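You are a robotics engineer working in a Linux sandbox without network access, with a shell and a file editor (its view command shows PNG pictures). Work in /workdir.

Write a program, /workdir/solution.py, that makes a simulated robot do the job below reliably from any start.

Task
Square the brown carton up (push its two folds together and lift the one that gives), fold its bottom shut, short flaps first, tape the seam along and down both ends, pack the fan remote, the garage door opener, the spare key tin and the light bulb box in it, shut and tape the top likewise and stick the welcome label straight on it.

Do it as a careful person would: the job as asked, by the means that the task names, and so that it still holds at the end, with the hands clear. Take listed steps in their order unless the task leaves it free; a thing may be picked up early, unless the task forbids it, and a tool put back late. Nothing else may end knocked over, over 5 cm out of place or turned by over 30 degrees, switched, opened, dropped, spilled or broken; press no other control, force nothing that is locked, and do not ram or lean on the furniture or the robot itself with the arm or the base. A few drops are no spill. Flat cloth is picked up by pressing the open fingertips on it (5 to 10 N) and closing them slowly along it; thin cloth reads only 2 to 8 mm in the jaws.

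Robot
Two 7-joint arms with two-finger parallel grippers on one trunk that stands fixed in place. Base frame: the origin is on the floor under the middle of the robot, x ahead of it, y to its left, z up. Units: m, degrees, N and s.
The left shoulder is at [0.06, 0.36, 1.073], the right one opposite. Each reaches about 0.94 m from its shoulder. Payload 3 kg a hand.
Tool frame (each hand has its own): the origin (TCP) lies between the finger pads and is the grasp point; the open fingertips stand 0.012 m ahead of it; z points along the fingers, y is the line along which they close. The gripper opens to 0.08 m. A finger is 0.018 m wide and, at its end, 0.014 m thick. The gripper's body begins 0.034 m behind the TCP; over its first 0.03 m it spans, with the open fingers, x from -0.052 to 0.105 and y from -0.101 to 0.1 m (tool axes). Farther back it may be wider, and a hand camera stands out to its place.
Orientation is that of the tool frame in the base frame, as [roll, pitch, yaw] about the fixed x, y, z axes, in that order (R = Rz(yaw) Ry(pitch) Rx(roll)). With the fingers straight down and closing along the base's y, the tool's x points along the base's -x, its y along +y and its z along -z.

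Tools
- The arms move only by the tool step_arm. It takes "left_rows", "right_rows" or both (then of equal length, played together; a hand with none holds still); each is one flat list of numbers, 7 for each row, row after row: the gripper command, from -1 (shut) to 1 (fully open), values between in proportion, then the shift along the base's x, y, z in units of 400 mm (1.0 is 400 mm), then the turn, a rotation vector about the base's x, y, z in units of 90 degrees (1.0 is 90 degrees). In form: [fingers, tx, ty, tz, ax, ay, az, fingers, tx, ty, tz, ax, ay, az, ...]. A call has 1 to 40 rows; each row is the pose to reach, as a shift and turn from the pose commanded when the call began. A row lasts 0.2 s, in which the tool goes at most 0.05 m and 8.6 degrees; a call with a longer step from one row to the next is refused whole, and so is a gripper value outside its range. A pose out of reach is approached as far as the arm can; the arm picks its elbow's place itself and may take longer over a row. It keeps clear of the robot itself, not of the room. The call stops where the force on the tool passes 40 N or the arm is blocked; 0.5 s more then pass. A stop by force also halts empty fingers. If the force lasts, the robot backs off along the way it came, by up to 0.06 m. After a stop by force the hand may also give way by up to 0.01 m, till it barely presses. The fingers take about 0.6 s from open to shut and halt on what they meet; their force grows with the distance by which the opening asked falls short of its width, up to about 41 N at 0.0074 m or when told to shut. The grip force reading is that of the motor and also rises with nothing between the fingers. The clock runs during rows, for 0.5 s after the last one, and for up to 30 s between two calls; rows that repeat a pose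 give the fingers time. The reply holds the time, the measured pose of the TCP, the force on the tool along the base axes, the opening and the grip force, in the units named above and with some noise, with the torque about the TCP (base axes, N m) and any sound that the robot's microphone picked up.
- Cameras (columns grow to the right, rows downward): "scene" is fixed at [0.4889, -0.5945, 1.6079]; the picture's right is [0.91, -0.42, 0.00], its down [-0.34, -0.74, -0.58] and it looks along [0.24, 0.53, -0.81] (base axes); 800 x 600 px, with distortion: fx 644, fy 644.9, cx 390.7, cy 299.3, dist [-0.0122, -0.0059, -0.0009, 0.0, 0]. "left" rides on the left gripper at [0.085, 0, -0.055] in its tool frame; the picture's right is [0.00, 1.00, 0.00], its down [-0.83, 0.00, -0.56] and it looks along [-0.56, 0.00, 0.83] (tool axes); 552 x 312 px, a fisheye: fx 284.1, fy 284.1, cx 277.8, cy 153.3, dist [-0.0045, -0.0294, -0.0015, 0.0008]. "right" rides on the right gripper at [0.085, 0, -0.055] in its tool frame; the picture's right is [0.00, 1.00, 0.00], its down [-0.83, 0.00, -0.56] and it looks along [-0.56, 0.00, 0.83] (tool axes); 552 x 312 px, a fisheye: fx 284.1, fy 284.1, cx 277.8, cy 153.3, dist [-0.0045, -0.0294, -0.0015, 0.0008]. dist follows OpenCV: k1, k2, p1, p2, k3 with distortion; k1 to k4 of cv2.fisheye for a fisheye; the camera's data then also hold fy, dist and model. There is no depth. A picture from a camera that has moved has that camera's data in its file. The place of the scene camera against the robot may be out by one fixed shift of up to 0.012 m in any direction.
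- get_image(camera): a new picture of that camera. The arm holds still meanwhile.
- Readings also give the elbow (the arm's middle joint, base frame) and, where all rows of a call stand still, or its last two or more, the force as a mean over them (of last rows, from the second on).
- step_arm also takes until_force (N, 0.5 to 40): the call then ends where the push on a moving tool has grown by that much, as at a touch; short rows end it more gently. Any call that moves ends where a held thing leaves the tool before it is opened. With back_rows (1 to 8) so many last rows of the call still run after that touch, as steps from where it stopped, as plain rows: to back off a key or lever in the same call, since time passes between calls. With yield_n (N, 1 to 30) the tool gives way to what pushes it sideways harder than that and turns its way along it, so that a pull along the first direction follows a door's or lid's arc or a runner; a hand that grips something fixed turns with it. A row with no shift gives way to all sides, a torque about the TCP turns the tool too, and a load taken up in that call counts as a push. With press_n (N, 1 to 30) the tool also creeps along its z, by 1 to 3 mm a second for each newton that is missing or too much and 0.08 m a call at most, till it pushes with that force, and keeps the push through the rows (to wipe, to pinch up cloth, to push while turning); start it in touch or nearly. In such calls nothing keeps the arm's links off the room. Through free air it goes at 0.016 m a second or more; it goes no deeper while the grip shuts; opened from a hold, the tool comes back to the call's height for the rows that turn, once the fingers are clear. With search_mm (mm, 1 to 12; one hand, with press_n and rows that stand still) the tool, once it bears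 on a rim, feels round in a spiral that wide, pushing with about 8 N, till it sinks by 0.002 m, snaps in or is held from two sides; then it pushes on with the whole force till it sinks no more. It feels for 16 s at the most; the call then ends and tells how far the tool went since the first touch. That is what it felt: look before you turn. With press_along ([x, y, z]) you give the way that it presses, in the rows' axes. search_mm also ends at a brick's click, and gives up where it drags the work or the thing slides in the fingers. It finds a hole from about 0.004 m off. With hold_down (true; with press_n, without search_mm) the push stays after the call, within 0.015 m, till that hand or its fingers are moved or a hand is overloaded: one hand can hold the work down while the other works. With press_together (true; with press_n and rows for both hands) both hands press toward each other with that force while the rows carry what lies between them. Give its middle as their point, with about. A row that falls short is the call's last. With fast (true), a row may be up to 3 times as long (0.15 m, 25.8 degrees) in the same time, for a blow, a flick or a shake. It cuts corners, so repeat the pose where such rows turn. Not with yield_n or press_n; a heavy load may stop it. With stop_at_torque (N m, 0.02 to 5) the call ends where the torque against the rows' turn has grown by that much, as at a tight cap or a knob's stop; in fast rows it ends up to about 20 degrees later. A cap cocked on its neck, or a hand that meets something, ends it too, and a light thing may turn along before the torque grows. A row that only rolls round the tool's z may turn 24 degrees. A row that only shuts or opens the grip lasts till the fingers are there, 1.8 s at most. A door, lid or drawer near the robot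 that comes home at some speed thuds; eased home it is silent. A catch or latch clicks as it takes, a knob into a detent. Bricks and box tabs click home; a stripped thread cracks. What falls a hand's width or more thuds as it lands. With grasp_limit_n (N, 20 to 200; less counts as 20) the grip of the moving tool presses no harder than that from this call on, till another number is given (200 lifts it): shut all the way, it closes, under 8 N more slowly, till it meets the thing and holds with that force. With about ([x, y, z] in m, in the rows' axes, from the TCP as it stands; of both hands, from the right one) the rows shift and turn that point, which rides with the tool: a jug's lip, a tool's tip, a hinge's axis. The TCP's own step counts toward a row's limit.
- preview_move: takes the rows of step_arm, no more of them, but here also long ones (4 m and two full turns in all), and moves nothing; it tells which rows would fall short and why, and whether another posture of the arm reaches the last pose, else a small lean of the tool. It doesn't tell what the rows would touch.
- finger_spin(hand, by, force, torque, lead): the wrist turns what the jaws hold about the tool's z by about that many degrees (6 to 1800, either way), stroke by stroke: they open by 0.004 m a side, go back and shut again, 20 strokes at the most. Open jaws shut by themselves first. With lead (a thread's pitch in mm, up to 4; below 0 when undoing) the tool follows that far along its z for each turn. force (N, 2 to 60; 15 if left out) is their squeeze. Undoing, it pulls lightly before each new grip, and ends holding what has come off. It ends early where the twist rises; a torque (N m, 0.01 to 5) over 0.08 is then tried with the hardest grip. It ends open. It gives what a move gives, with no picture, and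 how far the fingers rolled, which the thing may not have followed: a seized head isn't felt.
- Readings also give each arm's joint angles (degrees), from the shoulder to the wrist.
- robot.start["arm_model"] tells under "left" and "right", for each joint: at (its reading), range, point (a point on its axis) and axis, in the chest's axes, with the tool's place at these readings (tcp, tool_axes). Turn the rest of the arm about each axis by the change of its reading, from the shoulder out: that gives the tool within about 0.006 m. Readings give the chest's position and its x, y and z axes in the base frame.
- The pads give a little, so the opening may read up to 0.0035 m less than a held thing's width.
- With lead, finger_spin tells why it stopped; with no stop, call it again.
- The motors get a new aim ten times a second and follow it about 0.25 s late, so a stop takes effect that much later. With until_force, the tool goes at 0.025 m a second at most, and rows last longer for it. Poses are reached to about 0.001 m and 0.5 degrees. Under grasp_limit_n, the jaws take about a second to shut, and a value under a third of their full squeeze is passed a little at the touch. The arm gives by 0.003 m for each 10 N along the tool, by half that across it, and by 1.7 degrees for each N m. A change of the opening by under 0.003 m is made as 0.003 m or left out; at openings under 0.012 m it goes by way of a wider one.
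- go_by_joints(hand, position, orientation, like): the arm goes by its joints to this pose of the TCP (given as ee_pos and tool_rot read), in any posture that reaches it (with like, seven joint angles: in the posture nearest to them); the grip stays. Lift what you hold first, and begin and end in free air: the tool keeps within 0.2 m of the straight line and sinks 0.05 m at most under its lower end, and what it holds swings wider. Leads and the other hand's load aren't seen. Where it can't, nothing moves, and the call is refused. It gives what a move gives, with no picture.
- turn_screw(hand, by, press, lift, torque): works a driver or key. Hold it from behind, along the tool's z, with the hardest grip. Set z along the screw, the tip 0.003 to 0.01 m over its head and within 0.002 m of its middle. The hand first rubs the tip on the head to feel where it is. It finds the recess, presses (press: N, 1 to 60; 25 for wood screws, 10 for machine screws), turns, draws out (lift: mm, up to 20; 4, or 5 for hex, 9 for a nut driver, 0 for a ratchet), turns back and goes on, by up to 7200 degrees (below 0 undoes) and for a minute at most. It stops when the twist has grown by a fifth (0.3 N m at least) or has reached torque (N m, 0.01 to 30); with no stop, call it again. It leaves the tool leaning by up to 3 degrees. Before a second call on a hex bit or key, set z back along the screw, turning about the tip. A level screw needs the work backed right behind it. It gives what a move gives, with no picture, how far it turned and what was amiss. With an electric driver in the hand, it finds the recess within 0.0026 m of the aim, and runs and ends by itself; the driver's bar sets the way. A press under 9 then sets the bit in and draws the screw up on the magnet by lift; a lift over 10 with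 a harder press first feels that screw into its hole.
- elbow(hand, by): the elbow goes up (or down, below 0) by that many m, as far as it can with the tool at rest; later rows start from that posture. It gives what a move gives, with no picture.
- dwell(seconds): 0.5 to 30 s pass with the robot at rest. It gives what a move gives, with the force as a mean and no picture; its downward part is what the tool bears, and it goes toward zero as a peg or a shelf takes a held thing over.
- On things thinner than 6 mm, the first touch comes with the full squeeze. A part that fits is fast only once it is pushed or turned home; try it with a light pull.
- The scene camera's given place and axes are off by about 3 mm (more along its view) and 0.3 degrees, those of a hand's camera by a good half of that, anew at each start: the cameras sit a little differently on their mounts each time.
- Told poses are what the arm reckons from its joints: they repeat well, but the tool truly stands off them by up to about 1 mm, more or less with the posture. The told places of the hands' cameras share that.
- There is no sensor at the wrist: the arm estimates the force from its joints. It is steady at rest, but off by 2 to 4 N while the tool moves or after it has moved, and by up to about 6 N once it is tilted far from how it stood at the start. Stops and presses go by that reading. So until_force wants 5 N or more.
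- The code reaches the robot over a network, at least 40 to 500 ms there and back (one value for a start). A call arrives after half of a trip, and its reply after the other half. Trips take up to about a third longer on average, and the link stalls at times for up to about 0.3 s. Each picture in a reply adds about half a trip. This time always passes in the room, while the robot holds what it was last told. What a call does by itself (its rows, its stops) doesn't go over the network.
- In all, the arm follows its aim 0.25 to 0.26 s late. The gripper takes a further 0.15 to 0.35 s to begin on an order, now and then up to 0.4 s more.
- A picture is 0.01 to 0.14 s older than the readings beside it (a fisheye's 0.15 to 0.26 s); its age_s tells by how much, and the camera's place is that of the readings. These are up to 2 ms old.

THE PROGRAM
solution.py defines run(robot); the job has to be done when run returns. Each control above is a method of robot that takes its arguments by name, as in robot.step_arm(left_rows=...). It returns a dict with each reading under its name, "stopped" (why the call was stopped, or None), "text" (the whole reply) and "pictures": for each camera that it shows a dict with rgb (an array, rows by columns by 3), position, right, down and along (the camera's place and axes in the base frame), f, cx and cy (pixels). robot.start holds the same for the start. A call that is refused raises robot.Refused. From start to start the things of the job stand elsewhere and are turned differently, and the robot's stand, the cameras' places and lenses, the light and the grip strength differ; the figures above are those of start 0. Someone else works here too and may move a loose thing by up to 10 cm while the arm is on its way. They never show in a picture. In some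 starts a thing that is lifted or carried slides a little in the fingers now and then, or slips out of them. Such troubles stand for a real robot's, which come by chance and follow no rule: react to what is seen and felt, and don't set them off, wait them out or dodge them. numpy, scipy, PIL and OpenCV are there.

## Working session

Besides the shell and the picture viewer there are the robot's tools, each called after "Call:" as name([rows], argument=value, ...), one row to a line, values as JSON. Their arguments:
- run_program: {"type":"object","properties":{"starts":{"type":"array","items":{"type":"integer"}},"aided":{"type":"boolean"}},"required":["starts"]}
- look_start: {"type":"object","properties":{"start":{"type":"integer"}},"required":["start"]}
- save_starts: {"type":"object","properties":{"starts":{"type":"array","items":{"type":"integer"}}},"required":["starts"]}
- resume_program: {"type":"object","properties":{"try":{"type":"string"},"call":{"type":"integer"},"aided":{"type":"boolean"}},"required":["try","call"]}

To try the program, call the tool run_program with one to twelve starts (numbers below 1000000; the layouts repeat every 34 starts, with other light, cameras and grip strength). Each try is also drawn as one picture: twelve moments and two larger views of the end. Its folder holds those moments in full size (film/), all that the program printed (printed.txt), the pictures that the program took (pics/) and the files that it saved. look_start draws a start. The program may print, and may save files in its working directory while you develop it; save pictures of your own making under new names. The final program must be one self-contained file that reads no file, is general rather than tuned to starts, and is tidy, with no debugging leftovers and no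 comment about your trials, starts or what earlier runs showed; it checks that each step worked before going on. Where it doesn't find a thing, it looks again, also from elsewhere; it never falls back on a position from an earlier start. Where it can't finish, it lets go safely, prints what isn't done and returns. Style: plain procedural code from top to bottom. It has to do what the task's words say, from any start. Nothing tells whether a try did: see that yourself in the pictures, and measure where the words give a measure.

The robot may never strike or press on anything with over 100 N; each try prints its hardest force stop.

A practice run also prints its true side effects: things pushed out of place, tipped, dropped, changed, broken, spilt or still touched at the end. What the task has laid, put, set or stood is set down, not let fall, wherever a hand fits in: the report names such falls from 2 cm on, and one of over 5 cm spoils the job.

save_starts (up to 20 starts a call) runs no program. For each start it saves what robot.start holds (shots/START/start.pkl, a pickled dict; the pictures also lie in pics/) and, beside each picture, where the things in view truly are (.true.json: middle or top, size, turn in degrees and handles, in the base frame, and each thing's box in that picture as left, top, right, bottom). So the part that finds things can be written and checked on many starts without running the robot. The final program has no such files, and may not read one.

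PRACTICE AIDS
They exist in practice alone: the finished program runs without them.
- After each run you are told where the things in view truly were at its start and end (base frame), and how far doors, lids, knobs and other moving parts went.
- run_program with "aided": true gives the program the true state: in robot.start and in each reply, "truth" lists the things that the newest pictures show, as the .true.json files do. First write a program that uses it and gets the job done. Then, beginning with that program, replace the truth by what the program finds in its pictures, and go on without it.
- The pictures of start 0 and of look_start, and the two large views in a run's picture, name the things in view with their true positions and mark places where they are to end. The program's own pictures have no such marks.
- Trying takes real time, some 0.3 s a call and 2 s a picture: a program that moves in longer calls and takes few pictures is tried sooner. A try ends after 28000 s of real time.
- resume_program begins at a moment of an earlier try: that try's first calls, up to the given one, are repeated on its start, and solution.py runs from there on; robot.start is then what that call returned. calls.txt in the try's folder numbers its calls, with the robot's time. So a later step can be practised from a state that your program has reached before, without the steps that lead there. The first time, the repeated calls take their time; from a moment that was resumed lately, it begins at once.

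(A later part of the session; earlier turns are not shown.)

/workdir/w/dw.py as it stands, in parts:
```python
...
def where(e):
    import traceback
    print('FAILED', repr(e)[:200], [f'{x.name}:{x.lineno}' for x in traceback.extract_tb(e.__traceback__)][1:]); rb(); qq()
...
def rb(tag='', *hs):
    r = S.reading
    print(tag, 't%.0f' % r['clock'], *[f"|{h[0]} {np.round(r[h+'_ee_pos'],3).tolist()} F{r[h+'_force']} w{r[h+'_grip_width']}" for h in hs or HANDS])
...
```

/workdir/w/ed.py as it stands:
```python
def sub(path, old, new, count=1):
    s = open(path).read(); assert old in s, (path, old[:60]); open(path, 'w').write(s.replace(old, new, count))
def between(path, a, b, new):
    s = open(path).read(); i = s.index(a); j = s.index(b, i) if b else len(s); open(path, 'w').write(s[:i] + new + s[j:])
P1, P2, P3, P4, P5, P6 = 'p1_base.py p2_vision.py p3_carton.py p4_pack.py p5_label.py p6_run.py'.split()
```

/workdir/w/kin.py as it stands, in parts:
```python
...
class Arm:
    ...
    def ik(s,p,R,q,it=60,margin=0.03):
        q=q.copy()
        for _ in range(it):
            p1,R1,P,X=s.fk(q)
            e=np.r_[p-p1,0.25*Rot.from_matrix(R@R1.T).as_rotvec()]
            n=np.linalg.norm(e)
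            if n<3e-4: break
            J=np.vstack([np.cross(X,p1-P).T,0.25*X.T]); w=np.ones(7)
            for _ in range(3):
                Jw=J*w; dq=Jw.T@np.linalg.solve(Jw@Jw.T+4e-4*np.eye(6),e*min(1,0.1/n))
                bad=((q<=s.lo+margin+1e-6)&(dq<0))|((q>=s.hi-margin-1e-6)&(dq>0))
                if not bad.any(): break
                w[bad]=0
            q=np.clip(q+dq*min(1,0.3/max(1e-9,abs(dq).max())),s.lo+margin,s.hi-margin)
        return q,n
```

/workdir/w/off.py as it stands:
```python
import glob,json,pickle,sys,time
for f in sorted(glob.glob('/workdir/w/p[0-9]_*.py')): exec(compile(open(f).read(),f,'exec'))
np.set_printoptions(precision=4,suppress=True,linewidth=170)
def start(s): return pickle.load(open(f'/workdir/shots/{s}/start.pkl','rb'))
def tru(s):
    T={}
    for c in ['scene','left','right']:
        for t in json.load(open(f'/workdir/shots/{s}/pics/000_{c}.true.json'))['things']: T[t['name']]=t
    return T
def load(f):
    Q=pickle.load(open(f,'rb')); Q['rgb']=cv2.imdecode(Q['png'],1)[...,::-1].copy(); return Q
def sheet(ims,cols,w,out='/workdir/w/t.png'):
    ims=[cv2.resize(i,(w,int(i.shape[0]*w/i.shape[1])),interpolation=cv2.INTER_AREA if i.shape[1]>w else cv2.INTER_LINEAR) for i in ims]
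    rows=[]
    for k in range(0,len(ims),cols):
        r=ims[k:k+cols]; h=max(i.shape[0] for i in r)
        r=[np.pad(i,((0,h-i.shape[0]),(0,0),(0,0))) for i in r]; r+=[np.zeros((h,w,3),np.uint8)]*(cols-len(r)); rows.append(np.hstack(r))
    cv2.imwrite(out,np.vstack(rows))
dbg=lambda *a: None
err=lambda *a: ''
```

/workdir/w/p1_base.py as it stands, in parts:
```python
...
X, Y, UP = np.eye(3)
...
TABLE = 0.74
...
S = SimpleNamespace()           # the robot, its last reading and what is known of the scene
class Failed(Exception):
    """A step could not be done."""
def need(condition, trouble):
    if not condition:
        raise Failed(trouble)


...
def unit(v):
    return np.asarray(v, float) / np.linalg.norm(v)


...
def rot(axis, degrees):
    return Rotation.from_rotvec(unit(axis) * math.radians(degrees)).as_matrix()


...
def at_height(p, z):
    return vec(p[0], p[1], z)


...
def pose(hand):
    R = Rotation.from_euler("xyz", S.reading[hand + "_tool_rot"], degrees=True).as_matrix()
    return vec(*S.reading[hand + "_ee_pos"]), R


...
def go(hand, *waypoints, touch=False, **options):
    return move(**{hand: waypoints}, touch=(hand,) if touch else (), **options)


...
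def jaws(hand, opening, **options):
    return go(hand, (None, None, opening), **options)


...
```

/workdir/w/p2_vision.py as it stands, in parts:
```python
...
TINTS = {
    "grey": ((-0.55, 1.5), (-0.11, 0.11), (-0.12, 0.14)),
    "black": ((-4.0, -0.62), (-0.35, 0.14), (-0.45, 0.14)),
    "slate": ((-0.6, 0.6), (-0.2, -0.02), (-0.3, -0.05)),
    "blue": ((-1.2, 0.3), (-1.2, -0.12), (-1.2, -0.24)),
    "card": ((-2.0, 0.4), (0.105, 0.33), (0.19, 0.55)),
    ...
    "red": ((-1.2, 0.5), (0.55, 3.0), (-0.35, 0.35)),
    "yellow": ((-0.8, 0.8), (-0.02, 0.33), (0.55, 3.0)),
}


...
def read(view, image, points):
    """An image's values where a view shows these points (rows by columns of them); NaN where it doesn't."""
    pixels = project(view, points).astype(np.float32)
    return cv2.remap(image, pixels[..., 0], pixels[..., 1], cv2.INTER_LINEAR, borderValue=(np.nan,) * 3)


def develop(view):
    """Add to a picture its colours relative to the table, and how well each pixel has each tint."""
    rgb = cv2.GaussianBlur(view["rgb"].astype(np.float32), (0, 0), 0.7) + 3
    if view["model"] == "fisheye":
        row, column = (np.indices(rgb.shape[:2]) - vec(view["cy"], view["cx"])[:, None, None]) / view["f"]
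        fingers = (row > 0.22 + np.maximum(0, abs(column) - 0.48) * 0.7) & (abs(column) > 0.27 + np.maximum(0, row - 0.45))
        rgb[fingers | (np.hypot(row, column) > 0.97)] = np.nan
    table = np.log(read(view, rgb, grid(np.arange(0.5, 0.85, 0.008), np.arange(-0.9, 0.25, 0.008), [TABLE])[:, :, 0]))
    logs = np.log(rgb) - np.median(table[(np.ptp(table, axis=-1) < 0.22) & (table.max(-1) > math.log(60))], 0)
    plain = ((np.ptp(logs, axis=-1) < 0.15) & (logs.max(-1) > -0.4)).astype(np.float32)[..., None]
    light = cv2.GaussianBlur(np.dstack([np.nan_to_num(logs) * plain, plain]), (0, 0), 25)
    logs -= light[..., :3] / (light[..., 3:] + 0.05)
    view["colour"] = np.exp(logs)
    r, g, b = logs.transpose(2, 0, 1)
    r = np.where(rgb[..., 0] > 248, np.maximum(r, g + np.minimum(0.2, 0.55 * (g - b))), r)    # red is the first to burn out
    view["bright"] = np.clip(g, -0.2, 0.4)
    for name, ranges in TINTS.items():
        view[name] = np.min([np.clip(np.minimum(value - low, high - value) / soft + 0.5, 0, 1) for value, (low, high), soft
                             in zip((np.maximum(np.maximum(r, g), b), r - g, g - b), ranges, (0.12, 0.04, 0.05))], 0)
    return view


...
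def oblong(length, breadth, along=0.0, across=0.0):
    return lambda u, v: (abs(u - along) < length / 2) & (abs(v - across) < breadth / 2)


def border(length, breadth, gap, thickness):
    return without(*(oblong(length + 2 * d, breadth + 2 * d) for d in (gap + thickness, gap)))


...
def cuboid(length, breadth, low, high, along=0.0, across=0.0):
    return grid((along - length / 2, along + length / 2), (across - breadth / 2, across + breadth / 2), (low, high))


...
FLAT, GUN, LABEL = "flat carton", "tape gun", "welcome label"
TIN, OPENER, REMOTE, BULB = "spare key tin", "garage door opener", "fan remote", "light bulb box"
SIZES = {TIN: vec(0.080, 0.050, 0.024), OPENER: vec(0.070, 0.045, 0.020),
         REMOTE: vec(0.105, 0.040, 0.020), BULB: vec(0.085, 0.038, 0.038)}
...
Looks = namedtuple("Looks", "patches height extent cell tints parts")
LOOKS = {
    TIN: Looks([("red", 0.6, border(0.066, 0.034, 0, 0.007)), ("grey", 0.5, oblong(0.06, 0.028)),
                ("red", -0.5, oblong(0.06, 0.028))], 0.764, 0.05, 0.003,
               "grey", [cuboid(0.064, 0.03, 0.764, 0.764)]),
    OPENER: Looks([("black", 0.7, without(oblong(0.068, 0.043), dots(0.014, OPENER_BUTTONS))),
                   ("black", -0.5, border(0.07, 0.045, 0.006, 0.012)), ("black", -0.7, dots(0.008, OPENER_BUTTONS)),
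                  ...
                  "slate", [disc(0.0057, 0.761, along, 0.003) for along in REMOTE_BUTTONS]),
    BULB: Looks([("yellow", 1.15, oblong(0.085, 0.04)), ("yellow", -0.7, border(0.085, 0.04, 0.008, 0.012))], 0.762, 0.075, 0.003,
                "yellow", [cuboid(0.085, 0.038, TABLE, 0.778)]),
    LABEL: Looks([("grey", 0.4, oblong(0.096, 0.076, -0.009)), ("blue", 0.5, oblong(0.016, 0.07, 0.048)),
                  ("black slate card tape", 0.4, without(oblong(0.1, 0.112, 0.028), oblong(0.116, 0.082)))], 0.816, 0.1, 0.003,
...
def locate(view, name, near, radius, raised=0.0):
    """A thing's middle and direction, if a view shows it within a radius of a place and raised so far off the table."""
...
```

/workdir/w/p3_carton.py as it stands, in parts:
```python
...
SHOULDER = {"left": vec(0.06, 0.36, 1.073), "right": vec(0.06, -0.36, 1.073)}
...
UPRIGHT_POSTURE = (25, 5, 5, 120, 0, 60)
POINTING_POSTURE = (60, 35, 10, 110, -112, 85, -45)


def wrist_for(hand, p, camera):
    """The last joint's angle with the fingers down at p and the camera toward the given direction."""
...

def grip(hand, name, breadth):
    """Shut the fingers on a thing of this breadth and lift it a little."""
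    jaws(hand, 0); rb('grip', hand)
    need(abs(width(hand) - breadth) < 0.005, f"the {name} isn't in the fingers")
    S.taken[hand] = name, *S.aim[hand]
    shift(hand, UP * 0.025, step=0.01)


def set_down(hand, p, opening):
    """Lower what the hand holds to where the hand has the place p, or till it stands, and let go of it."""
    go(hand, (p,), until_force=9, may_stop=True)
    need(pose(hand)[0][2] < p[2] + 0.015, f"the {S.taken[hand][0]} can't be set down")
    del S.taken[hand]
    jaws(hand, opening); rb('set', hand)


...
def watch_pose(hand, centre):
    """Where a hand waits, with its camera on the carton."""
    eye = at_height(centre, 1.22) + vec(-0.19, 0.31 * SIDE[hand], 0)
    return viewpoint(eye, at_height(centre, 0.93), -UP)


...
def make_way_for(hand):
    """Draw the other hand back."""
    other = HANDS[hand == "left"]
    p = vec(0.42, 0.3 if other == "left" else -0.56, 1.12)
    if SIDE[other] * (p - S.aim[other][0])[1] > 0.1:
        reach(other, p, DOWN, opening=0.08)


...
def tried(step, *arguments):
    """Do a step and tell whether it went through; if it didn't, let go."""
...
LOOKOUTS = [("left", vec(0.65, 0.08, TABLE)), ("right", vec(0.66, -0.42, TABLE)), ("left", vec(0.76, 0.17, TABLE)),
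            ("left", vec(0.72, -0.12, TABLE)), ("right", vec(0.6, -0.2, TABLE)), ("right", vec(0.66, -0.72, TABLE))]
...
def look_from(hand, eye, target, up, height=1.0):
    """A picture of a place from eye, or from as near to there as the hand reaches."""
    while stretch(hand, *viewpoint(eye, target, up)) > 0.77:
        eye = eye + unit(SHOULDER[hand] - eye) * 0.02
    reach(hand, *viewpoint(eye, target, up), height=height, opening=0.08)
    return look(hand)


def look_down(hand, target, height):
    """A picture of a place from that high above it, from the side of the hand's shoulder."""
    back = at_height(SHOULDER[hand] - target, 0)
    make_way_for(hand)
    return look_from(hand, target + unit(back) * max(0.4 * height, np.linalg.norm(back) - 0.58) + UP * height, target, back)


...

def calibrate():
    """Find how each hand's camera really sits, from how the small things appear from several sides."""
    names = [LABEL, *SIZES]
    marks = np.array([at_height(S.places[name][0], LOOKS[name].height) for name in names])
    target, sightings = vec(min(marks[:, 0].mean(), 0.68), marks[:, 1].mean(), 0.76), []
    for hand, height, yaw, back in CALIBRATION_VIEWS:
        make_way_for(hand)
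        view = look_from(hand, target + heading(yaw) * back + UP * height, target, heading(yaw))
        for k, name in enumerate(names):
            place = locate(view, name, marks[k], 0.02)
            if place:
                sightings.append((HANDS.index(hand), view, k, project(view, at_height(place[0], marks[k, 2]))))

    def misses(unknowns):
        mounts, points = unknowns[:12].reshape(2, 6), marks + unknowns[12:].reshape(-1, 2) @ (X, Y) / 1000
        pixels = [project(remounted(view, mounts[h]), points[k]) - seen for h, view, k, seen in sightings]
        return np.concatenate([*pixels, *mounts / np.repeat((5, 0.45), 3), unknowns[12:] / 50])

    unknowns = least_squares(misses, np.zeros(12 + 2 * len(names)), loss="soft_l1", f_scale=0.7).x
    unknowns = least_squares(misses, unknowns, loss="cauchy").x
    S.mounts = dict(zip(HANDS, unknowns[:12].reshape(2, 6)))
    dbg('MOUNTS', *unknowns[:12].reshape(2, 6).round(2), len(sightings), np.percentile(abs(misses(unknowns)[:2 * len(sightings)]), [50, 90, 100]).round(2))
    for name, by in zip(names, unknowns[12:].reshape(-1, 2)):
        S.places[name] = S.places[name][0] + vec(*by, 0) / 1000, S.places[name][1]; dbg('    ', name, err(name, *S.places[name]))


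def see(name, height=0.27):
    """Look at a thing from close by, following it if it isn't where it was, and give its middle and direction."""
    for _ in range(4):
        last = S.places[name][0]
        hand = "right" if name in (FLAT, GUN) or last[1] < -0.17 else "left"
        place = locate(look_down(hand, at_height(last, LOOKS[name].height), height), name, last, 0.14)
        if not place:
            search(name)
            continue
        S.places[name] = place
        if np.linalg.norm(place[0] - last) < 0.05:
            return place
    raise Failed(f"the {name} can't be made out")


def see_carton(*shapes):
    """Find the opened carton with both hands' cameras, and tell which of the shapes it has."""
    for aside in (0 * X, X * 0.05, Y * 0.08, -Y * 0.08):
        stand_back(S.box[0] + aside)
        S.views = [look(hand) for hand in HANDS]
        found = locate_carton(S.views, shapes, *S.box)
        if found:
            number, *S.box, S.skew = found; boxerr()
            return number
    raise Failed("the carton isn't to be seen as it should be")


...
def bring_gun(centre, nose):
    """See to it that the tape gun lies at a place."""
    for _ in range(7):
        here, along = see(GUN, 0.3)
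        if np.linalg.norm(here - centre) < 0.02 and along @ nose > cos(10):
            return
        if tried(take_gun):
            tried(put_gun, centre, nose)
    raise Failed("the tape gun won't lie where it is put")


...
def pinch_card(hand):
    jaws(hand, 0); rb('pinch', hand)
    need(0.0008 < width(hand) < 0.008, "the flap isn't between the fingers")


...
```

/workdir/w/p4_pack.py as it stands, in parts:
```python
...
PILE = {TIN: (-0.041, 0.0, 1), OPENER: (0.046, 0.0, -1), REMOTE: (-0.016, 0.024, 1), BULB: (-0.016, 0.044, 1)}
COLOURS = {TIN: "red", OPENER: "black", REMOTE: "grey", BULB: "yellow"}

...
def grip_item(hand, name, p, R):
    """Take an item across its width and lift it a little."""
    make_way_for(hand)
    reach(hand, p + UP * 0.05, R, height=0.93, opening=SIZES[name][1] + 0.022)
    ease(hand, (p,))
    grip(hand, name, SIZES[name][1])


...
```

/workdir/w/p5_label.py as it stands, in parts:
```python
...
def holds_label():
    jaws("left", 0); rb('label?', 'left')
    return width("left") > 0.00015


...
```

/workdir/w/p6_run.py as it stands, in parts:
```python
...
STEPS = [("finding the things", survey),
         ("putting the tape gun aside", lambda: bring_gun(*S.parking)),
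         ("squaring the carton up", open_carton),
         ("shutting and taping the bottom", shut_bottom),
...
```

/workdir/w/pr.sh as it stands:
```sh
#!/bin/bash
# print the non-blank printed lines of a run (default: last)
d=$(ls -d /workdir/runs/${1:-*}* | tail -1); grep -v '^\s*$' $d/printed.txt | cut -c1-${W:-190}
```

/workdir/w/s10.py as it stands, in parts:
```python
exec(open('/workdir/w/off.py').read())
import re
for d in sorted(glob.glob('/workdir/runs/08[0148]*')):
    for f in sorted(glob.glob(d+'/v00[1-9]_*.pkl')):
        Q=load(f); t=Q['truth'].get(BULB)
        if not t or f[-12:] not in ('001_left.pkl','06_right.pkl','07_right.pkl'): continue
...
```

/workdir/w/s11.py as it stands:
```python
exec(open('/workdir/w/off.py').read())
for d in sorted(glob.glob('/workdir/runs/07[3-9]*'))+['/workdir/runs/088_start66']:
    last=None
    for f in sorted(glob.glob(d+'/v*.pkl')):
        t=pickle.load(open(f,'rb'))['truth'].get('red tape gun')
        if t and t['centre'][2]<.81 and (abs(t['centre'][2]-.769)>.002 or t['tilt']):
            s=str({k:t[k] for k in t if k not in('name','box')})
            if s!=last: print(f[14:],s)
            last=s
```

```bash
cd /workdir/w; cat s1.py | cut -c1-200; cat pv.py cr.py; ./pr.sh 088_start96 | head -60; python pv.py 3 520 ../runs/088_start96/v00[1-6]_*.pkl
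```

```text
exec(open('/workdir/w/off.py').read())
def views():
    for d in sorted(glob.glob('/workdir/runs/047_*')):
        s=int(d.split('start')[1])
        for f in sorted(glob.glob(d+'/pics/*.json')):
            if 'scene' in f or '000_' in f: continue
            Q=json.load(open(f)); Q={k:(np.array(v) if isinstance(v,list) else v) for k,v in Q.items()}
            Q['rgb']=cv2.imread(f[:-5]+'.png')[...,::-1].copy(); Q['name']=f"{s}/{f.split('/')[-1][:-5]}"; yield s,Q
    for d in sorted(glob.glob('/workdir/runs/063_*')):
        s=int(d.split('start')[1])
        for f in sorted(glob.glob(d+'/v00[12]*')): Q=load(f); Q['name']=f"{s}/{f.split('/')[-1][:-4]}"; yield s,Q
if __name__=='__main__':
    V=list(views()); print(len(V),[q['name'] for s,q in V][:6],V[0][1].keys())
import sys,glob,pickle,cv2,numpy as np
def load(f):
    Q=pickle.load(open(f,'rb')); Q['rgb']=cv2.imdecode(Q['png'],1)[...,::-1].copy(); return Q
def sheet(ims,cols,w,out='/workdir/w/t.png'):
    ims=[cv2.resize(i,(w,int(i.shape[0]*w/i.shape[1])),interpolation=cv2.INTER_AREA if i.shape[1]>w else cv2.INTER_LINEAR) for i in ims]
    rows=[]
    for k in range(0,len(ims),cols):
        r=ims[k:k+cols]; h=max(i.shape[0] for i in r)
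        r=[np.pad(i,((0,h-i.shape[0]),(0,0),(0,0))) for i in r]; r+=[np.zeros((h,w,3),np.uint8)]*(cols-len(r)); rows.append(np.hstack(r))
    cv2.imwrite(out,np.vstack(rows))
if __name__=='__main__':
    cols,w=int(sys.argv[1]),int(sys.argv[2]); ims=[]
    for f in sys.argv[3:]:
        i=load(f)['rgb'][...,::-1].copy() if f.endswith('pkl') else cv2.imread(f)
        cv2.putText(i,f.split('/')[-1][:-4],(4,16),0,.55,(0,255,255),2); ims.append(i)
    sheet(ims,cols,w)
exec(open('/workdir/w/off.py').read())
def crop(f,name='red tape gun',h=110):
    Q=load(f); cx,cy=project(Q,vec(*Q['truth'][name]['centre'])).astype(int)
    im=np.pad(Q['rgb'][...,::-1],((300,300),(300,300),(0,0))); return im[cy+300-h:cy+300+h,cx+300-h:cx+300+h].copy()
if __name__=='__main__':
    ims=[]
    for f in sys.argv[2:]:
        try: ims.append(crop(f,sys.argv[1]))
        except Exception as e: print(f,repr(e))
    sheet(ims,3,520)
===== 0 finding the things t0 call 0
  pic 1 left
   locate fan remote sure 0.68 [ 0.5792 -0.0795] -1.7 err [-0.8  0.5] 0.3 z0.750 tilt 0
   locate flat carton sure 0.06 [ 0.6652 -0.162 ] -89.8 err [  0.2 178. ] 0.2
   locate garage door opener sure 0.93 [0.5099 0.099 ] -107.3 err [-1.1  0. ] -0.3 z0.750 tilt 0
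   locate light bulb box sure 0.24 [0.6754 0.0189] -0.5 err [-4.6  3.9] 2.5 z0.759 tilt 0
   locate spare key tin sure 0.91 [0.6137 0.0962] -175.6 err [-1.3  0.2] 0.4 z0.752 tilt 0
   locate tape gun sure 0.03 [0.5856 0.1302] -75.7 
   locate welcome label sure 1.21 [ 0.8036 -0.0193] 0.1 err [-1.4  0.7] 0.1
  pic 2 right
   locate flat carton sure 0.99 [ 0.6636 -0.3385] -89.9 err [-1.4  1.5] 0.1
   locate light bulb box sure 0.00 [ 0.717 -0.66 ] -48.0 err [  37. -675.] -45.0 z0.759 tilt 0
   locate tape gun sure 0.93 [ 0.6859 -0.6188] 10.7 
  pic 3 left
   locate light bulb box sure 0.19 [0.6774 0.0184] -1.4 err [-2.6  3.4] 1.6 z0.759 tilt 0
  pic 4 left
   locate light bulb box sure 0.11 [0.675  0.0103] -6.4 err [-5.  -4.7] -3.4 z0.759 tilt 0
  pic 5 right
   locate light bulb box sure 0.00 [0.648 0.022] -102.0 err [-32.   7.] 81.0 z0.759 tilt 0
  pic 6 right
   locate light bulb box sure 0.00 [ 0.399 -0.642] -174.0 err [-281. -657.] 9.0 z0.759 tilt 0
FAILED Failed("the light bulb box can't be found") ['survey:1458', 'search:693']
 t35 |l [0.42, 0.3, 1.12] F[-0.4, 0.1, 1.0] w0.08 |r [0.571, -0.666, 1.108] F[0.2, 0.2, -0.5] w0.08
  q [16, -35, -5, 144, -3, 70, 12] [-21, 16, -11, 91, 3, 87, -2]
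Stopped: the light bulb box can't be found. Not done: finding the things, putting the tape gun aside, squaring the carton up, shutting and taping the bottom, packing the spare key tin, packi
```

View /workdir/w/t.png

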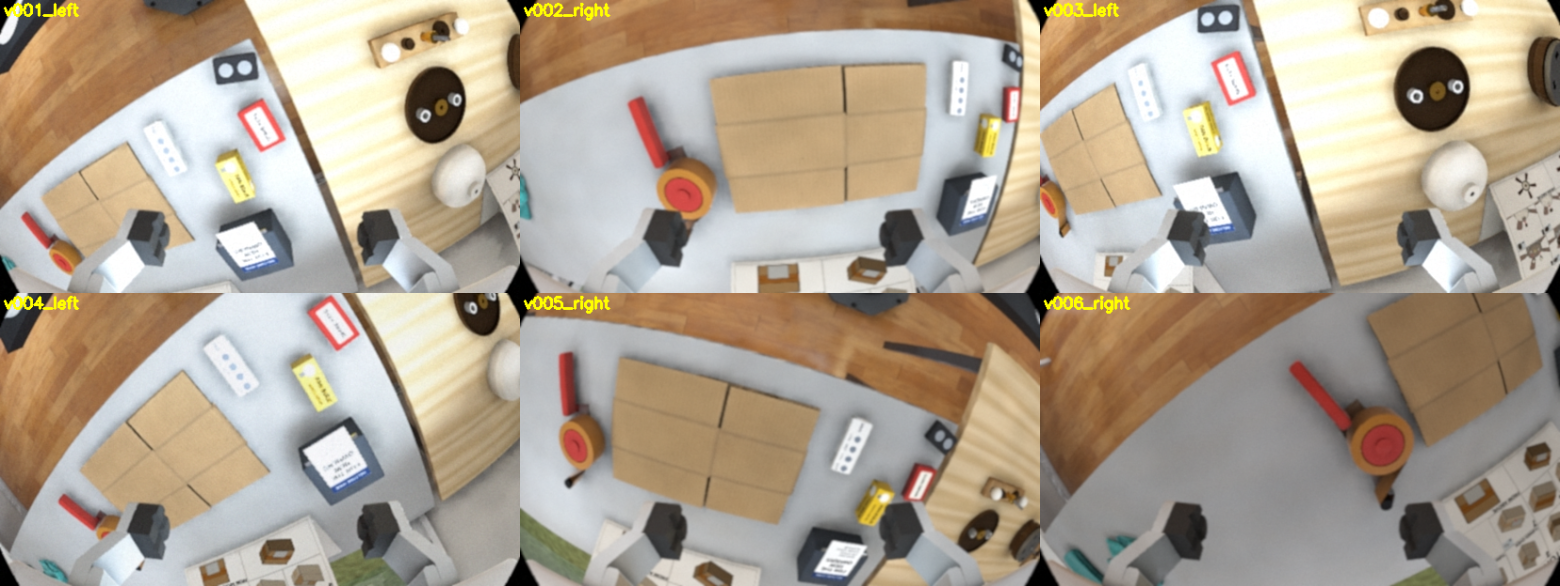

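```bash
cd /workdir/w; python s10.py 2>&1 | cut -c1-170
```

```text
080_start102/v001_left.pkl [215. 188.  53.] [0.2  0.37 0.47] [0.04 0.16 0.17] [0.19 1.24 1.34] 0.81
080_start102/v006_right.pkl [234. 212.  66.] [0.05 0.32 0.49] [0.04 0.14 0.15] [0.12 1.15 1.26] 0.82
080_start102/v007_right.pkl [221. 198.  66.] [0.17 0.33 0.44] [0.05 0.14 0.16] [0.23 1.14 1.3 ] 0.81
080_start104/v001_left.pkl [228. 216.  88.] [0.08 0.29 0.34] [0.03 0.07 0.1 ] [0.16 0.88 1.02] 0.79
080_start104/v006_right.pkl [255. 255. 254.] [0.01 0.02 0.03] [0. 0. 0.] [-0.01 -0.01  0.1 ] 0.00
080_start104/v007_right.pkl [253. 250. 105.] [0.16 0.23 0.25] [0.02 0.03 0.08] [0.16 0.85 1.04] 0.66
080_start109/v001_left.pkl [239. 215.  72.] [0.08 0.31 0.39] [0.04 0.12 0.14] [0.15 1.06 1.16] 0.81
080_start109/v006_right.pkl [221. 197.  61.] [0.07 0.34 0.41] [0.03 0.13 0.15] [0.11 1.14 1.25] 0.81
080_start109/v007_right.pkl [222. 217. 100.] [0.1  0.25 0.29] [0.04 0.06 0.11] [0.17 0.79 0.99] 0.77
080_start121/v001_left.pkl [251. 223.  73.] [0.18 0.37 0.4 ] [0.01 0.12 0.14] [0.15 1.08 1.18] 0.81
080_start121/v006_right.pkl [238. 208.  58.] [0.17 0.41 0.47] [0.03 0.14 0.15] [0.09 1.19 1.3 ] 0.81
080_start121/v007_right.pkl [231. 206.  70.] [0.21 0.37 0.42] [0.04 0.13 0.15] [0.19 1.08 1.2 ] 0.76
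081_start102/v001_left.pkl [229. 208.  67.] [0.16 0.33 0.4 ] [0.05 0.13 0.15] [0.21 1.12 1.24] 0.81
081_start102/v006_right.pkl [233. 209.  65.] [0.06 0.33 0.49] [0.04 0.14 0.16] [0.12 1.15 1.28] 0.82
081_start102/v007_right.pkl [218. 195.  64.] [0.15 0.32 0.44] [0.05 0.14 0.16] [0.2  1.15 1.32] 0.79
081_start104/v001_left.pkl [228. 216.  88.] [0.08 0.29 0.34] [0.03 0.07 0.1 ] [0.16 0.88 1.02] 0.79
081_start104/v006_right.pkl [234. 201.  59.] [0.1  0.3  0.38] [0.02 0.15 0.17] [0.12 1.19 1.33] 0.79
081_start104/v007_right.pkl [253. 249. 109.] [0.15 0.23 0.25] [0.02 0.03 0.09] [0.19 0.79 1.07] 0.63
081_start109/v001_left.pkl [240. 217.  76.] [0.09 0.31 0.39] [0.04 0.11 0.13] [0.15 1.03 1.12] 0.80
081_start109/v006_right.pkl [230. 227. 111.] [0.   0.18 0.24] [0.03 0.05 0.09] [0.09 0.71 0.86] 0.77
081_start109/v007_right.pkl [221. 212.  87.] [0.09 0.27 0.34] [0.04 0.08 0.12] [0.19 0.89 1.07] 0.79
081_start121/v001_left.pkl [251. 223.  73.] [0.18 0.37 0.4 ] [0.01 0.12 0.14] [0.15 1.08 1.18] 0.81
081_start121/v006_right.pkl [249. 231.  86.] [0.14 0.36 0.41] [0.03 0.09 0.12] [0.08 0.96 1.05] 0.79
081_start121/v007_right.pkl [228. 203.  68.] [0.21 0.36 0.42] [0.05 0.13 0.15] [0.21 1.09 1.23] 0.77
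084_start102/v001_left.pkl [217. 190.  54.] [0.19 0.37 0.47] [0.04 0.16 0.17] [0.18 1.23 1.34] 0.81
084_start102/v006_right.pkl [236. 214.  68.] [0.07 0.34 0.46] [0.04 0.13 0.15] [0.13 1.13 1.23] 0.82
084_start102/v007_right.pkl [220. 197.  65.] [0.18 0.33 0.44] [0.05 0.14 0.16] [0.22 1.14 1.3 ] 0.79
084_start106/v001_left.pkl [252. 226.  73.] [0.13 0.31 0.35] [-0.    0.09  0.13] [0.15 1.07 1.16] 0.81
084_start106/v007_right.pkl [236. 209.  61.] [0.1  0.41 0.45] [0.03 0.14 0.16] [0.11 1.17 1.28] 0.82
084_start117/v001_left.pkl [254. 239.  95.] [0.13 0.26 0.29] [-0.    0.06  0.11] [0.17 0.89 1.  ] 0.78
084_start117/v007_right.pkl [251. 234.  90.] [0.1  0.28 0.33] [0.02 0.09 0.12] [0.1  0.94 1.04] 0.77
084_start126/v001_left.pkl [252. 232.  83.] [0.09 0.31 0.34] [0.   0.08 0.12] [0.15 0.98 1.1 ] 0.80
084_start126/v006_right.pkl [247. 245. 134.] [0.   0.17 0.23] [0.03 0.04 0.09] [0.08 0.58 0.72] 0.66
084_start126/v007_right.pkl [245. 227.  85.] [0.17 0.31 0.36] [0.04 0.11 0.14] [0.18 0.98 1.16] 0.77
084_start41/v001_left.pkl [205. 167.  42.] [0.13 0.37 0.51] [0.03 0.18 0.19] [0.13 1.25 1.4 ] 0.82
084_start41/v006_right.pkl [189. 154.  43.] [0.04 0.36 0.51] [0.01 0.17 0.19] [0.05 1.16 1.4 ] 0.70
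084_start41/v007_right.pkl [211. 172.  46.] [0.14 0.36 0.47] [0.05 0.17 0.19] [0.2  1.23 1.36] 0.83
084_start53/v001_left.pkl [231. 229.  68.] [0.17 0.42 0.47] [0.1  0.15 0.16] [0.16 1.2  1.31] 0.82
084_start53/v006_right.pkl [242. 215.  57.] [0.14 0.42 0.48] [0.04 0.15 0.17] [0.08 1.23 1.4 ] 0.79
084_start53/v007_right.pkl [252. 248.  94.] [0.19 0.3  0.34] [0.04 0.06 0.12] [0.15 0.95 1.15] 0.69
088_start126/v001_left.pkl [252. 232.  82.] [0.1  0.31 0.34] [0.01 0.08 0.13] [0.13 0.99 1.1 ] 0.80
088_start126/v006_right.pkl [240. 218.  71.] [0.13 0.37 0.45] [0.04 0.12 0.14] [0.13 1.08 1.15] 0.82
088_start126/v007_right.pkl [248. 238.  99.] [0.18 0.31 0.36] [0.03 0.08 0.11] [0.16 0.87 1.03] 0.75
088_start50/v001_left.pkl [231. 211.  77.] [0.13 0.31 0.37] [0.05 0.11 0.13] [0.19 1.01 1.14] 0.80
088_start50/v007_right.pkl [233. 211.  69.] [0.04 0.34 0.39] [0.02 0.12 0.15] [0.09 1.08 1.23] 0.82
088_start57/v001_left.pkl [233. 201.  57.] [0.07 0.24 0.31] [0.05 0.16 0.17] [0.2  1.19 1.32] 0.80
088_start57/v006_right.pkl [224. 210.  61.] [0.1  0.34 0.4 ] [0.03 0.14 0.16] [0.09 1.21 1.31] 0.81
088_start57/v007_right.pkl [229. 214.  68.] [0.11 0.26 0.33] [0.06 0.14 0.16] [0.18 0.96 1.29] 0.74
088_start64/v001_left.pkl [246. 224.  75.] [0.11 0.35 0.39] [0.03 0.11 0.13] [0.14 1.06 1.14] 0.82
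088_start64/v006_right.pkl [225. 217.  71.] [0.09 0.35 0.41] [0.04 0.13 0.14] [0.14 1.12 1.2 ] 0.81
088_start64/v007_right.pkl [243. 247. 101.] [0.1  0.3  0.35] [0.07 0.08 0.1 ] [0.16 0.95 1.06] 0.79
088_start66/v001_left.pkl [203. 171.  41.] [0.13 0.39 0.49] [0.04 0.18 0.19] [0.14 1.31 1.41] 0.81
088_start66/v006_right.pkl [197. 164.  39.] [0.11 0.39 0.46] [0.03 0.18 0.19] [0.1  1.28 1.41] 0.83
088_start66/v007_right.pkl [207. 173.  45.] [0.12 0.32 0.44] [0.04 0.18 0.19] [0.15 1.25 1.35] 0.83
088_start71/v001_left.pkl [242. 242. 161.] [0.04 0.16 0.19] [0.02 0.03 0.08] [0.09 0.42 0.62] 0.19
088_start85/v001_left.pkl [248. 212.  56.] [0.2  0.37 0.41] [0.01 0.15 0.17] [0.18 1.25 1.37] 0.82
088_start96/v001_left.pkl [254. 253. 169.] [0.03 0.14 0.17] [0.03 0.04 0.07] [0.07 0.42 0.56] 0.13
```

```bash
cd /workdir/w; python s11.py 2>&1 | cut -c1-230 | head -30; grep -h INSIDE ../runs/08[48]*/printed.txt | awk '{printf "%s>%s ", $2,$3; if (NR%4==0) print ""}'; grep -l "tape gun has slipped" ../runs/*/printed.txt
```

```text
077_start36/v011_right.pkl {'centre': [0.676, -0.608, 0.794], 'size': [0.307, 0.125, 0.058], 'yaw': 2.0, 'tilt': 0, 'foot_top_z': [0.764, 0.824], 'handles': [[0.583, -0.628, 0.794]]}
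077_start36/v027_right.pkl {'centre': [0.66, -0.801, 0.793], 'size': [0.307, 0.125, 0.058], 'yaw': 0.0, 'tilt': 0, 'foot_top_z': [0.763, 0.822], 'handles': [[0.567, -0.819, 0.793]]}
077_start53/v011_right.pkl {'centre': [0.691, -0.542, 0.792], 'size': [0.307, 0.125, 0.058], 'yaw': -2.0, 'tilt': 2, 'foot_top_z': [0.757, 0.827], 'handles': [[0.597, -0.557, 0.795]]}
077_start53/v012_right.pkl {'centre': [0.665, -0.802, 0.809], 'size': [0.307, 0.125, 0.058], 'yaw': 0.0, 'tilt': 1, 'foot_top_z': [0.776, 0.841], 'handles': [[0.571, -0.818, 0.811]]}
077_start53/v027_right.pkl {'centre': [0.663, -0.801, 0.792], 'size': [0.307, 0.125, 0.058], 'yaw': 0.0, 'tilt': 2, 'foot_top_z': [0.759, 0.826], 'handles': [[0.569, -0.818, 0.795]]}
077_start53/v032_right.pkl {'centre': [0.618, -0.708, 0.793], 'size': [0.307, 0.125, 0.058], 'yaw': 12.0, 'tilt': 2, 'foot_top_z': [0.759, 0.827], 'handles': [[0.53, -0.744, 0.796]]}
078_start53/v004_right.pkl {'centre': [0.663, -0.801, 0.792], 'size': [0.307, 0.125, 0.058], 'yaw': 0.0, 'tilt': 2, 'foot_top_z': [0.756, 0.827], 'handles': [[0.569, -0.818, 0.796]]}
078_start53/v009_right.pkl {'centre': [0.601, -0.729, 0.792], 'size': [0.307, 0.125, 0.058], 'yaw': 20.0, 'tilt': 2, 'foot_top_z': [0.756, 0.828], 'handles': [[0.519, -0.777, 0.796]]}
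078_start53/v011_right.pkl {'centre': [0.666, -0.802, 0.806], 'size': [0.307, 0.125, 0.058], 'yaw': 0.0, 'tilt': 2, 'foot_top_z': [0.772, 0.84], 'handles': [[0.572, -0.819, 0.809]]}
078_start53/v017_right.pkl {'centre': [0.666, -0.801, 0.792], 'size': [0.307, 0.125, 0.058], 'yaw': 0.0, 'tilt': 2, 'foot_top_z': [0.758, 0.826], 'handles': [[0.573, -0.818, 0.795]]}
078_start53/v024_right.pkl {'centre': [0.668, -0.801, 0.792], 'size': [0.307, 0.125, 0.058], 'yaw': -1.0, 'tilt': 2, 'foot_top_z': [0.759, 0.826], 'handles': [[0.574, -0.817, 0.795]]}
078_start53/v029_right.pkl {'centre': [0.821, -0.431, 0.789], 'size': [0.307, 0.125, 0.058], 'yaw': -115.0, 'tilt': 90, 'foot_top_z': [0.676, 0.903], 'handles': [[0.86, -0.346, 0.772]]}
079_start53/v004_right.pkl {'centre': [0.663, -0.8, 0.793], 'size': [0.307, 0.125, 0.058], 'yaw': 0.0, 'tilt': 2, 'foot_top_z': [0.759, 0.826], 'handles': [[0.57, -0.818, 0.795]]}
088_start66/v011_right.pkl {'centre': [0.67, -0.492, 0.794], 'size': [0.307, 0.125, 0.058], 'yaw': 17.0, 'tilt': 0, 'foot_top_z': [0.765, 0.823], 'handles': [[0.585, -0.536, 0.794]]}
088_start66/v012_right.pkl {'centre': [0.66, -0.801, 0.807], 'size': [0.307, 0.125, 0.058], 'yaw': 0.0, 'tilt': 2, 'foot_top_z': [0.773, 0.842], 'handles': [[0.566, -0.818, 0.811]]}
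0.000>0.059 0.002>0.002 0.002>0.075 0.060>0.145 
0.000>0.140 0.000>0.059 0.000>0.074 0.065>0.151 
0.000>0.147 0.000>0.060 0.001>0.070 0.062>0.145 
0.000>0.137 0.000>0.000 0.000>0.063 0.002>0.076 
0.056>0.149 0.000>0.144 0.000>0.061 0.001>0.002 
0.001>0.002 0.001>0.072 0.062>0.144 0.000>0.129 
0.000>0.059 0.000>0.000 0.000>0.075 0.062>0.149 
0.000>0.163 0.000>0.059 0.000>0.072 0.063>0.144 
0.000>0.142 0.000>0.000 0.000>0.068 0.001>0.087 
0.053>0.146 0.000>0.144 0.000>0.061 0.000>0.072 
0.063>0.143 0.000>0.131 ../runs/088_start66/printed.txt
```

```bash
cd /workdir/w; ls ../runs/078_start53/*.pkl | tail -12 | xargs -n1 basename | tr '\n' ' '; python cr.py 'red tape gun' ../runs/078_start53/v029_right.pkl ../runs/078_start53/v03[0-6]*.pkl ../runs/088_start66/v011_right.pkl; grep -E "slipped" ../runs/0[78]*/printed.txt | cut -c1-150 | head -30
```

```text
v113_right.pkl v114_left.pkl v115_right.pkl v116_left.pkl v117_right.pkl v118_right.pkl v119_left.pkl v120_right.pkl v121_left.pkl v122_left.pkl v123_right.pkl v124_right.pkl ../runs/078_start53/v032_right.pkl KeyError('red tape gun')
../runs/078_start53/v033_left.pkl KeyError('red tape gun')
../runs/078_start53/v034_left.pkl KeyError('red tape gun')
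../runs/078_start53/v035_right.pkl KeyError('red tape gun')
../runs/088_start50/printed.txt:Letting go, as the garage door opener has slipped out of the fingers.
../runs/088_start50/printed.txt:FAILED Failed('the garage door opener has slipped out of the fingers') ['fetch_and_put:1355', 'relay:1324', 'set_down:
../runs/088_start66/printed.txt:Letting go, as the tape gun has slipped out of the fingers.
../runs/088_start66/printed.txt:FAILED Failed('the tape gun has slipped out of the fingers') ['tape:1147', 'tape_seam:1112', 'run_along:1101', 'go:170
../runs/088_start71/printed.txt:Letting go, as the spare key tin has slipped out of the fingers.
../runs/088_start71/printed.txt:FAILED Failed('the spare key tin has slipped out of the fingers') ['fetch_and_put:1354', 'put_in_carton:1344', 'go:170
```

View /workdir/w/t.png

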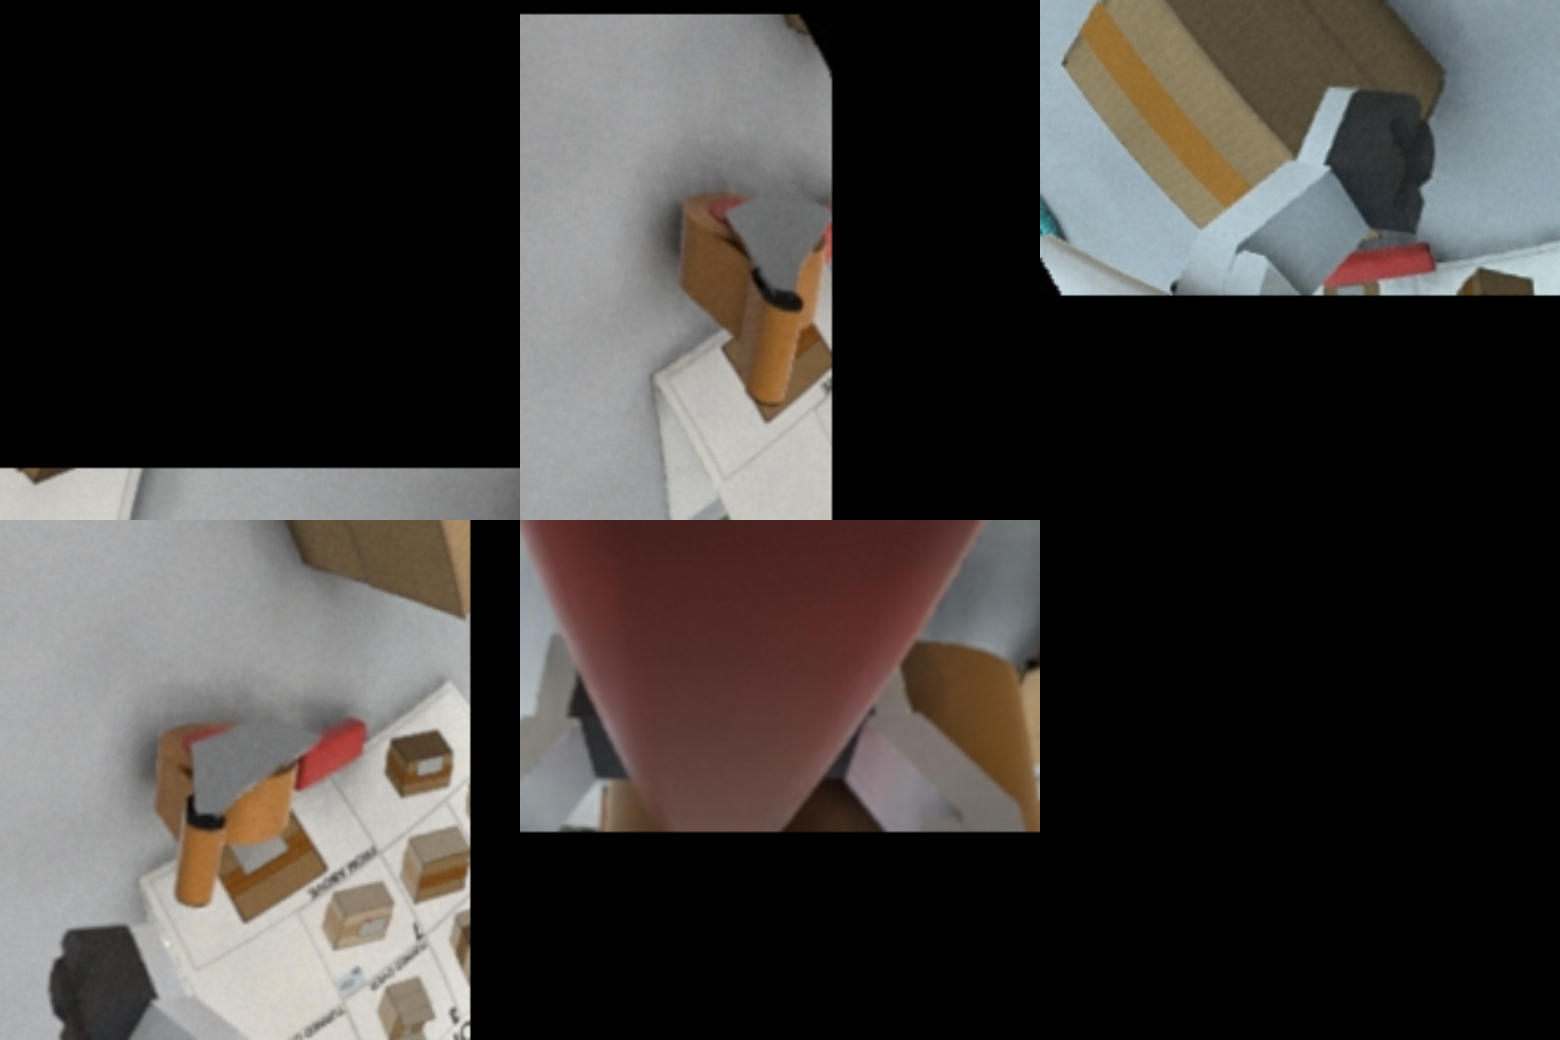

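```bash
cd /workdir/w; cat > /tmp/e.py <<'EOF'
exec(open('/workdir/w/ed.py').read())
# pale yellow under glare
sub(P2, '''    "yellow": ((-0.8, 0.8), (-0.02, 0.33), (0.55, 3.0)),
''', '''    "yellow": ((-0.8, 0.8), (-0.02, 0.33), (0.55, 3.0)),
    "pale": ((0.0, 1.5), (-0.04, 0.11), (0.26, 0.7)),           # yellow under glare
''')
between(P2, '''    r = np.where(rgb[..., 0] > 248''', '''    return view
''', '''    restored = np.where(rgb[..., 0] > 248, np.maximum(r, g + np.minimum(0.2, 0.55 * (g - b))), r)    # red is the first to burn out
    view["bright"] = np.clip(g, -0.2, 0.4)
    for name, ranges in TINTS.items():
        values = np.maximum(np.maximum(restored, g), b), (r if name == "pale" else restored) - g, g - b
        view[name] = np.min([np.clip(np.minimum(value - low, high - value) / soft + 0.5, 0, 1)
                             for value, (low, high), soft in zip(values, ranges, (0.12, 0.04, 0.05))], 0)
''')
between(P2, '''    BULB: Looks([("yellow", 1.15''', '''    LABEL: Looks(''', '''    BULB: Looks([("yellow pale", 1.15, oblong(0.085, 0.04)), ("yellow pale", -0.7, border(0.085, 0.04, 0.008, 0.012))],
                0.762, 0.075, 0.003, "yellow pale", [cuboid(0.085, 0.038, TABLE, 0.778)]),
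''')
sub(P4, 'BULB: "yellow"}', 'BULB: "yellow pale"}')
# oblique sights
between(P3, 'def look_down(', 'def calibrate', '''def look_down(hand, target, height, aside=0):
    """A picture of a place from that high above it, from the side of the hand's shoulder or so many degrees aside."""
    back = at_height(SHOULDER[hand] - target, 0)
    distance = max((0.7 if aside else 0.4) * height, np.linalg.norm(back) - 0.58)
    back = rot(UP, aside) @ unit(back)
    make_way_for(hand)
    return look_from(hand, target + back * distance + UP * height, target, back)


def search(*names):
    """Look over the table from one place after another till the things are found."""
    missing = set(names)
    for (aside, height), (hand, target) in itertools.product(((0, 0.44), (45, 0.36), (-45, 0.36)), LOOKOUTS):
        view = look_down(hand, target, height, aside)
        for name in sorted(missing):
            place = locate(view, name, target, 0.26)
            if place:
                S.places[name] = place
                missing.remove(name)
        if not missing:
            return
    raise Failed(f"the {' and the '.join(sorted(missing))} can't be found")


''')
between(P3, 'def see(name', 'def see_carton', '''def see(name, height=0.27):
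    """Look at a thing from close by, following it if it isn't where it was, and give its middle and direction."""
    asides = itertools.cycle((0, 45, -45))
    aside = next(asides)
    for _ in range(7):
        last = S.places[name][0]
        hand = "right" if name in (FLAT, GUN) or last[1] < -0.17 else "left"
        place = locate(look_down(hand, at_height(last, LOOKS[name].height), height, aside), name, last, 0.14)
        if place:
            S.places[name] = place
            if np.linalg.norm(place[0] - last) < 0.05:
                return place
        else:
            aside = next(asides)
            if aside == 0:
                search(name)
    raise Failed(f"the {name} can't be made out")


''')
# grip force
sub(P3, '''def grip(hand, name, breadth):
    """Shut the fingers on a thing of this breadth and lift it a little."""
    jaws(hand, 0); rb('grip', hand)''', '''def grip(hand, name, breadth, newtons=FULL_GRIP):
    """Shut the fingers on a thing of this breadth and lift it a little."""
    jaws(hand, 0, grasp_limit_n=newtons, hold=5); rb('grip', hand)''')
sub(P3, '''POINTING_POSTURE = (60, 35, 10, 110, -112, 85, -45)
''', '''POINTING_POSTURE = (60, 35, 10, 110, -112, 85, -45)
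TAPING_POSTURE = (-22, 47, 30, 65, 52, 88, 72)      # keeps the right elbow off the left wrist
GENTLE_GRIP, FULL_GRIP = 20, 200
''')
sub(P3, "    jaws(hand, 0); rb('pinch', hand)", "    jaws(hand, 0, grasp_limit_n=FULL_GRIP); rb('pinch', hand)")
sub(P4, "    grip(hand, name, SIZES[name][1])", "    grip(hand, name, SIZES[name][1], GENTLE_GRIP)")
sub(P5, """    jaws("left", 0); rb('label?', 'left')""", """    jaws("left", 0, grasp_limit_n=FULL_GRIP); rb('label?', 'left')""")
# set down
sub(P3, '''    go(hand, (p,), until_force=9, may_stop=True)
    need(pose(hand)[0][2] < p[2] + 0.015, f"the {S.taken[hand][0]} can't be set down")
''', '''    for _ in range(3):
        go(hand, (p,), until_force=9, may_stop=True)
        if pose(hand)[0][2] < p[2] + 0.015:
            break
    need(pose(hand)[0][2] < p[2] + 0.015, f"the {S.taken[hand][0]} can't be set down")
''')
sub(P3, '''            see(GUN, 0.3)
            tried(tape, rim, gun_place)''', '''            bring_gun(*S.parking)
            tried(tape, rim, gun_place)''')
EOF
python /tmp/e.py; grep -n "poised" p3_carton.py | cut -c1-200; grep -B1 -A1 "GUN poised" ../runs/088_start*/printed.txt | grep -v pic | cut -c1-160 | head -5; for d in ../runs/08[48]_start*; do echo $d $(grep -B3 "GUN poised" $d/printed.txt | grep '  q ' | sed 's/.*\] \[/[/'); done
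```

```text
593:    poised = gun(at_height(start - across * 0.24 - along * 0.13, 0.88), 0)
594:    go("right", (at_height(S.aim["right"][0], 0.95),), (poised[0] - across * 0.06,), poised); qq(); gg('poised', ('right',))
628:    go("right", gun(end - along * 0.035 - across * 0.15 + UP * 0.05, 30), poised, (poised[0] - across * 0.06, DOWN)); qq()
../runs/088_start126/printed.txt:   GUN poised centre [ 4.  -0.5 14. ] handle [ -1.   0. -16.] ff 20.9 M [0.07, 0.08, -0.06]  bbf=90.3 btf=-0.3 bw=89 fbf=90.3 f
../runs/088_start126/printed.txt-  q [59, 48, -2, 70, -39, 58, -84] [8, 45, -23, 63, 85, 106, 69]
--
../runs/088_start126/printed.txt:   GUN poised centre [ 4.  -0.5 14. ] handle [ -1.   0. -16.] ff 21.3 M [0.19, 0.08, -0.02]  bbf=90.3 btf=1.6 bw=90.9 fbf=90.3 
../runs/088_start126/printed.txt-  q [56, 44, 0, 80, -43, 46, -93] [-1, 42, -7, 65, 75, 99, 70]
../runs/084_start102 [-30, 44, 4, 69, 56, 113, 55] [-46, 45, 28, 74, 44, 105, 59]
../runs/084_start106 [-30, 44, 5, 69, 56, 113, 55] [-27, 40, -2, 74, 59, 113, 53] [-21, 42, -10, 73, 63, 116, 52] [-20, 42, -12, 72, 65, 117, 52] [-16, 44, -18, 70, 68, 120, 51] [-13, 45, -23, 70, 71, 121, 51]
../runs/084_start117 [-35, 44, 12, 70, 52, 110, 56] [-29, 43, 2, 71, 57, 114, 54]
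../runs/084_start126
../runs/084_start41 [-31, 44, 6, 69, 55, 113, 55] [-29, 43, 2, 71, 57, 114, 54]
../runs/084_start53
../runs/088_start126 [-8, 47, -32, 70, 76, 125, 49] [-19, 42, -14, 72, 65, 118, 51] [-29, 41, 1, 74, 58, 113, 53]
../runs/088_start50 [-30, 43, 4, 71, 56, 112, 55] [-41, 43, 20, 73, 48, 107, 57]
../runs/088_start57 [-31, 44, 5, 69, 56, 113, 55] [-28, 42, 1, 73, 57, 113, 53]
../runs/088_start64 [-15, 46, -20, 68, 69, 122, 51] [-29, 42, 2, 72, 57, 114, 54]
../runs/088_start66 [-24, 43, -4, 70, 60, 116, 53]
../runs/088_start71 [-28, 44, 0, 70, 58, 115, 54] [-11, 47, -27, 68, 73, 124, 50]
../runs/088_start85 [-33, 44, 9, 69, 53, 111, 56] [-30, 44, 5, 70, 56, 112, 56] [-50, 48, 36, 73, 38, 103, 62]
../runs/088_start96
```

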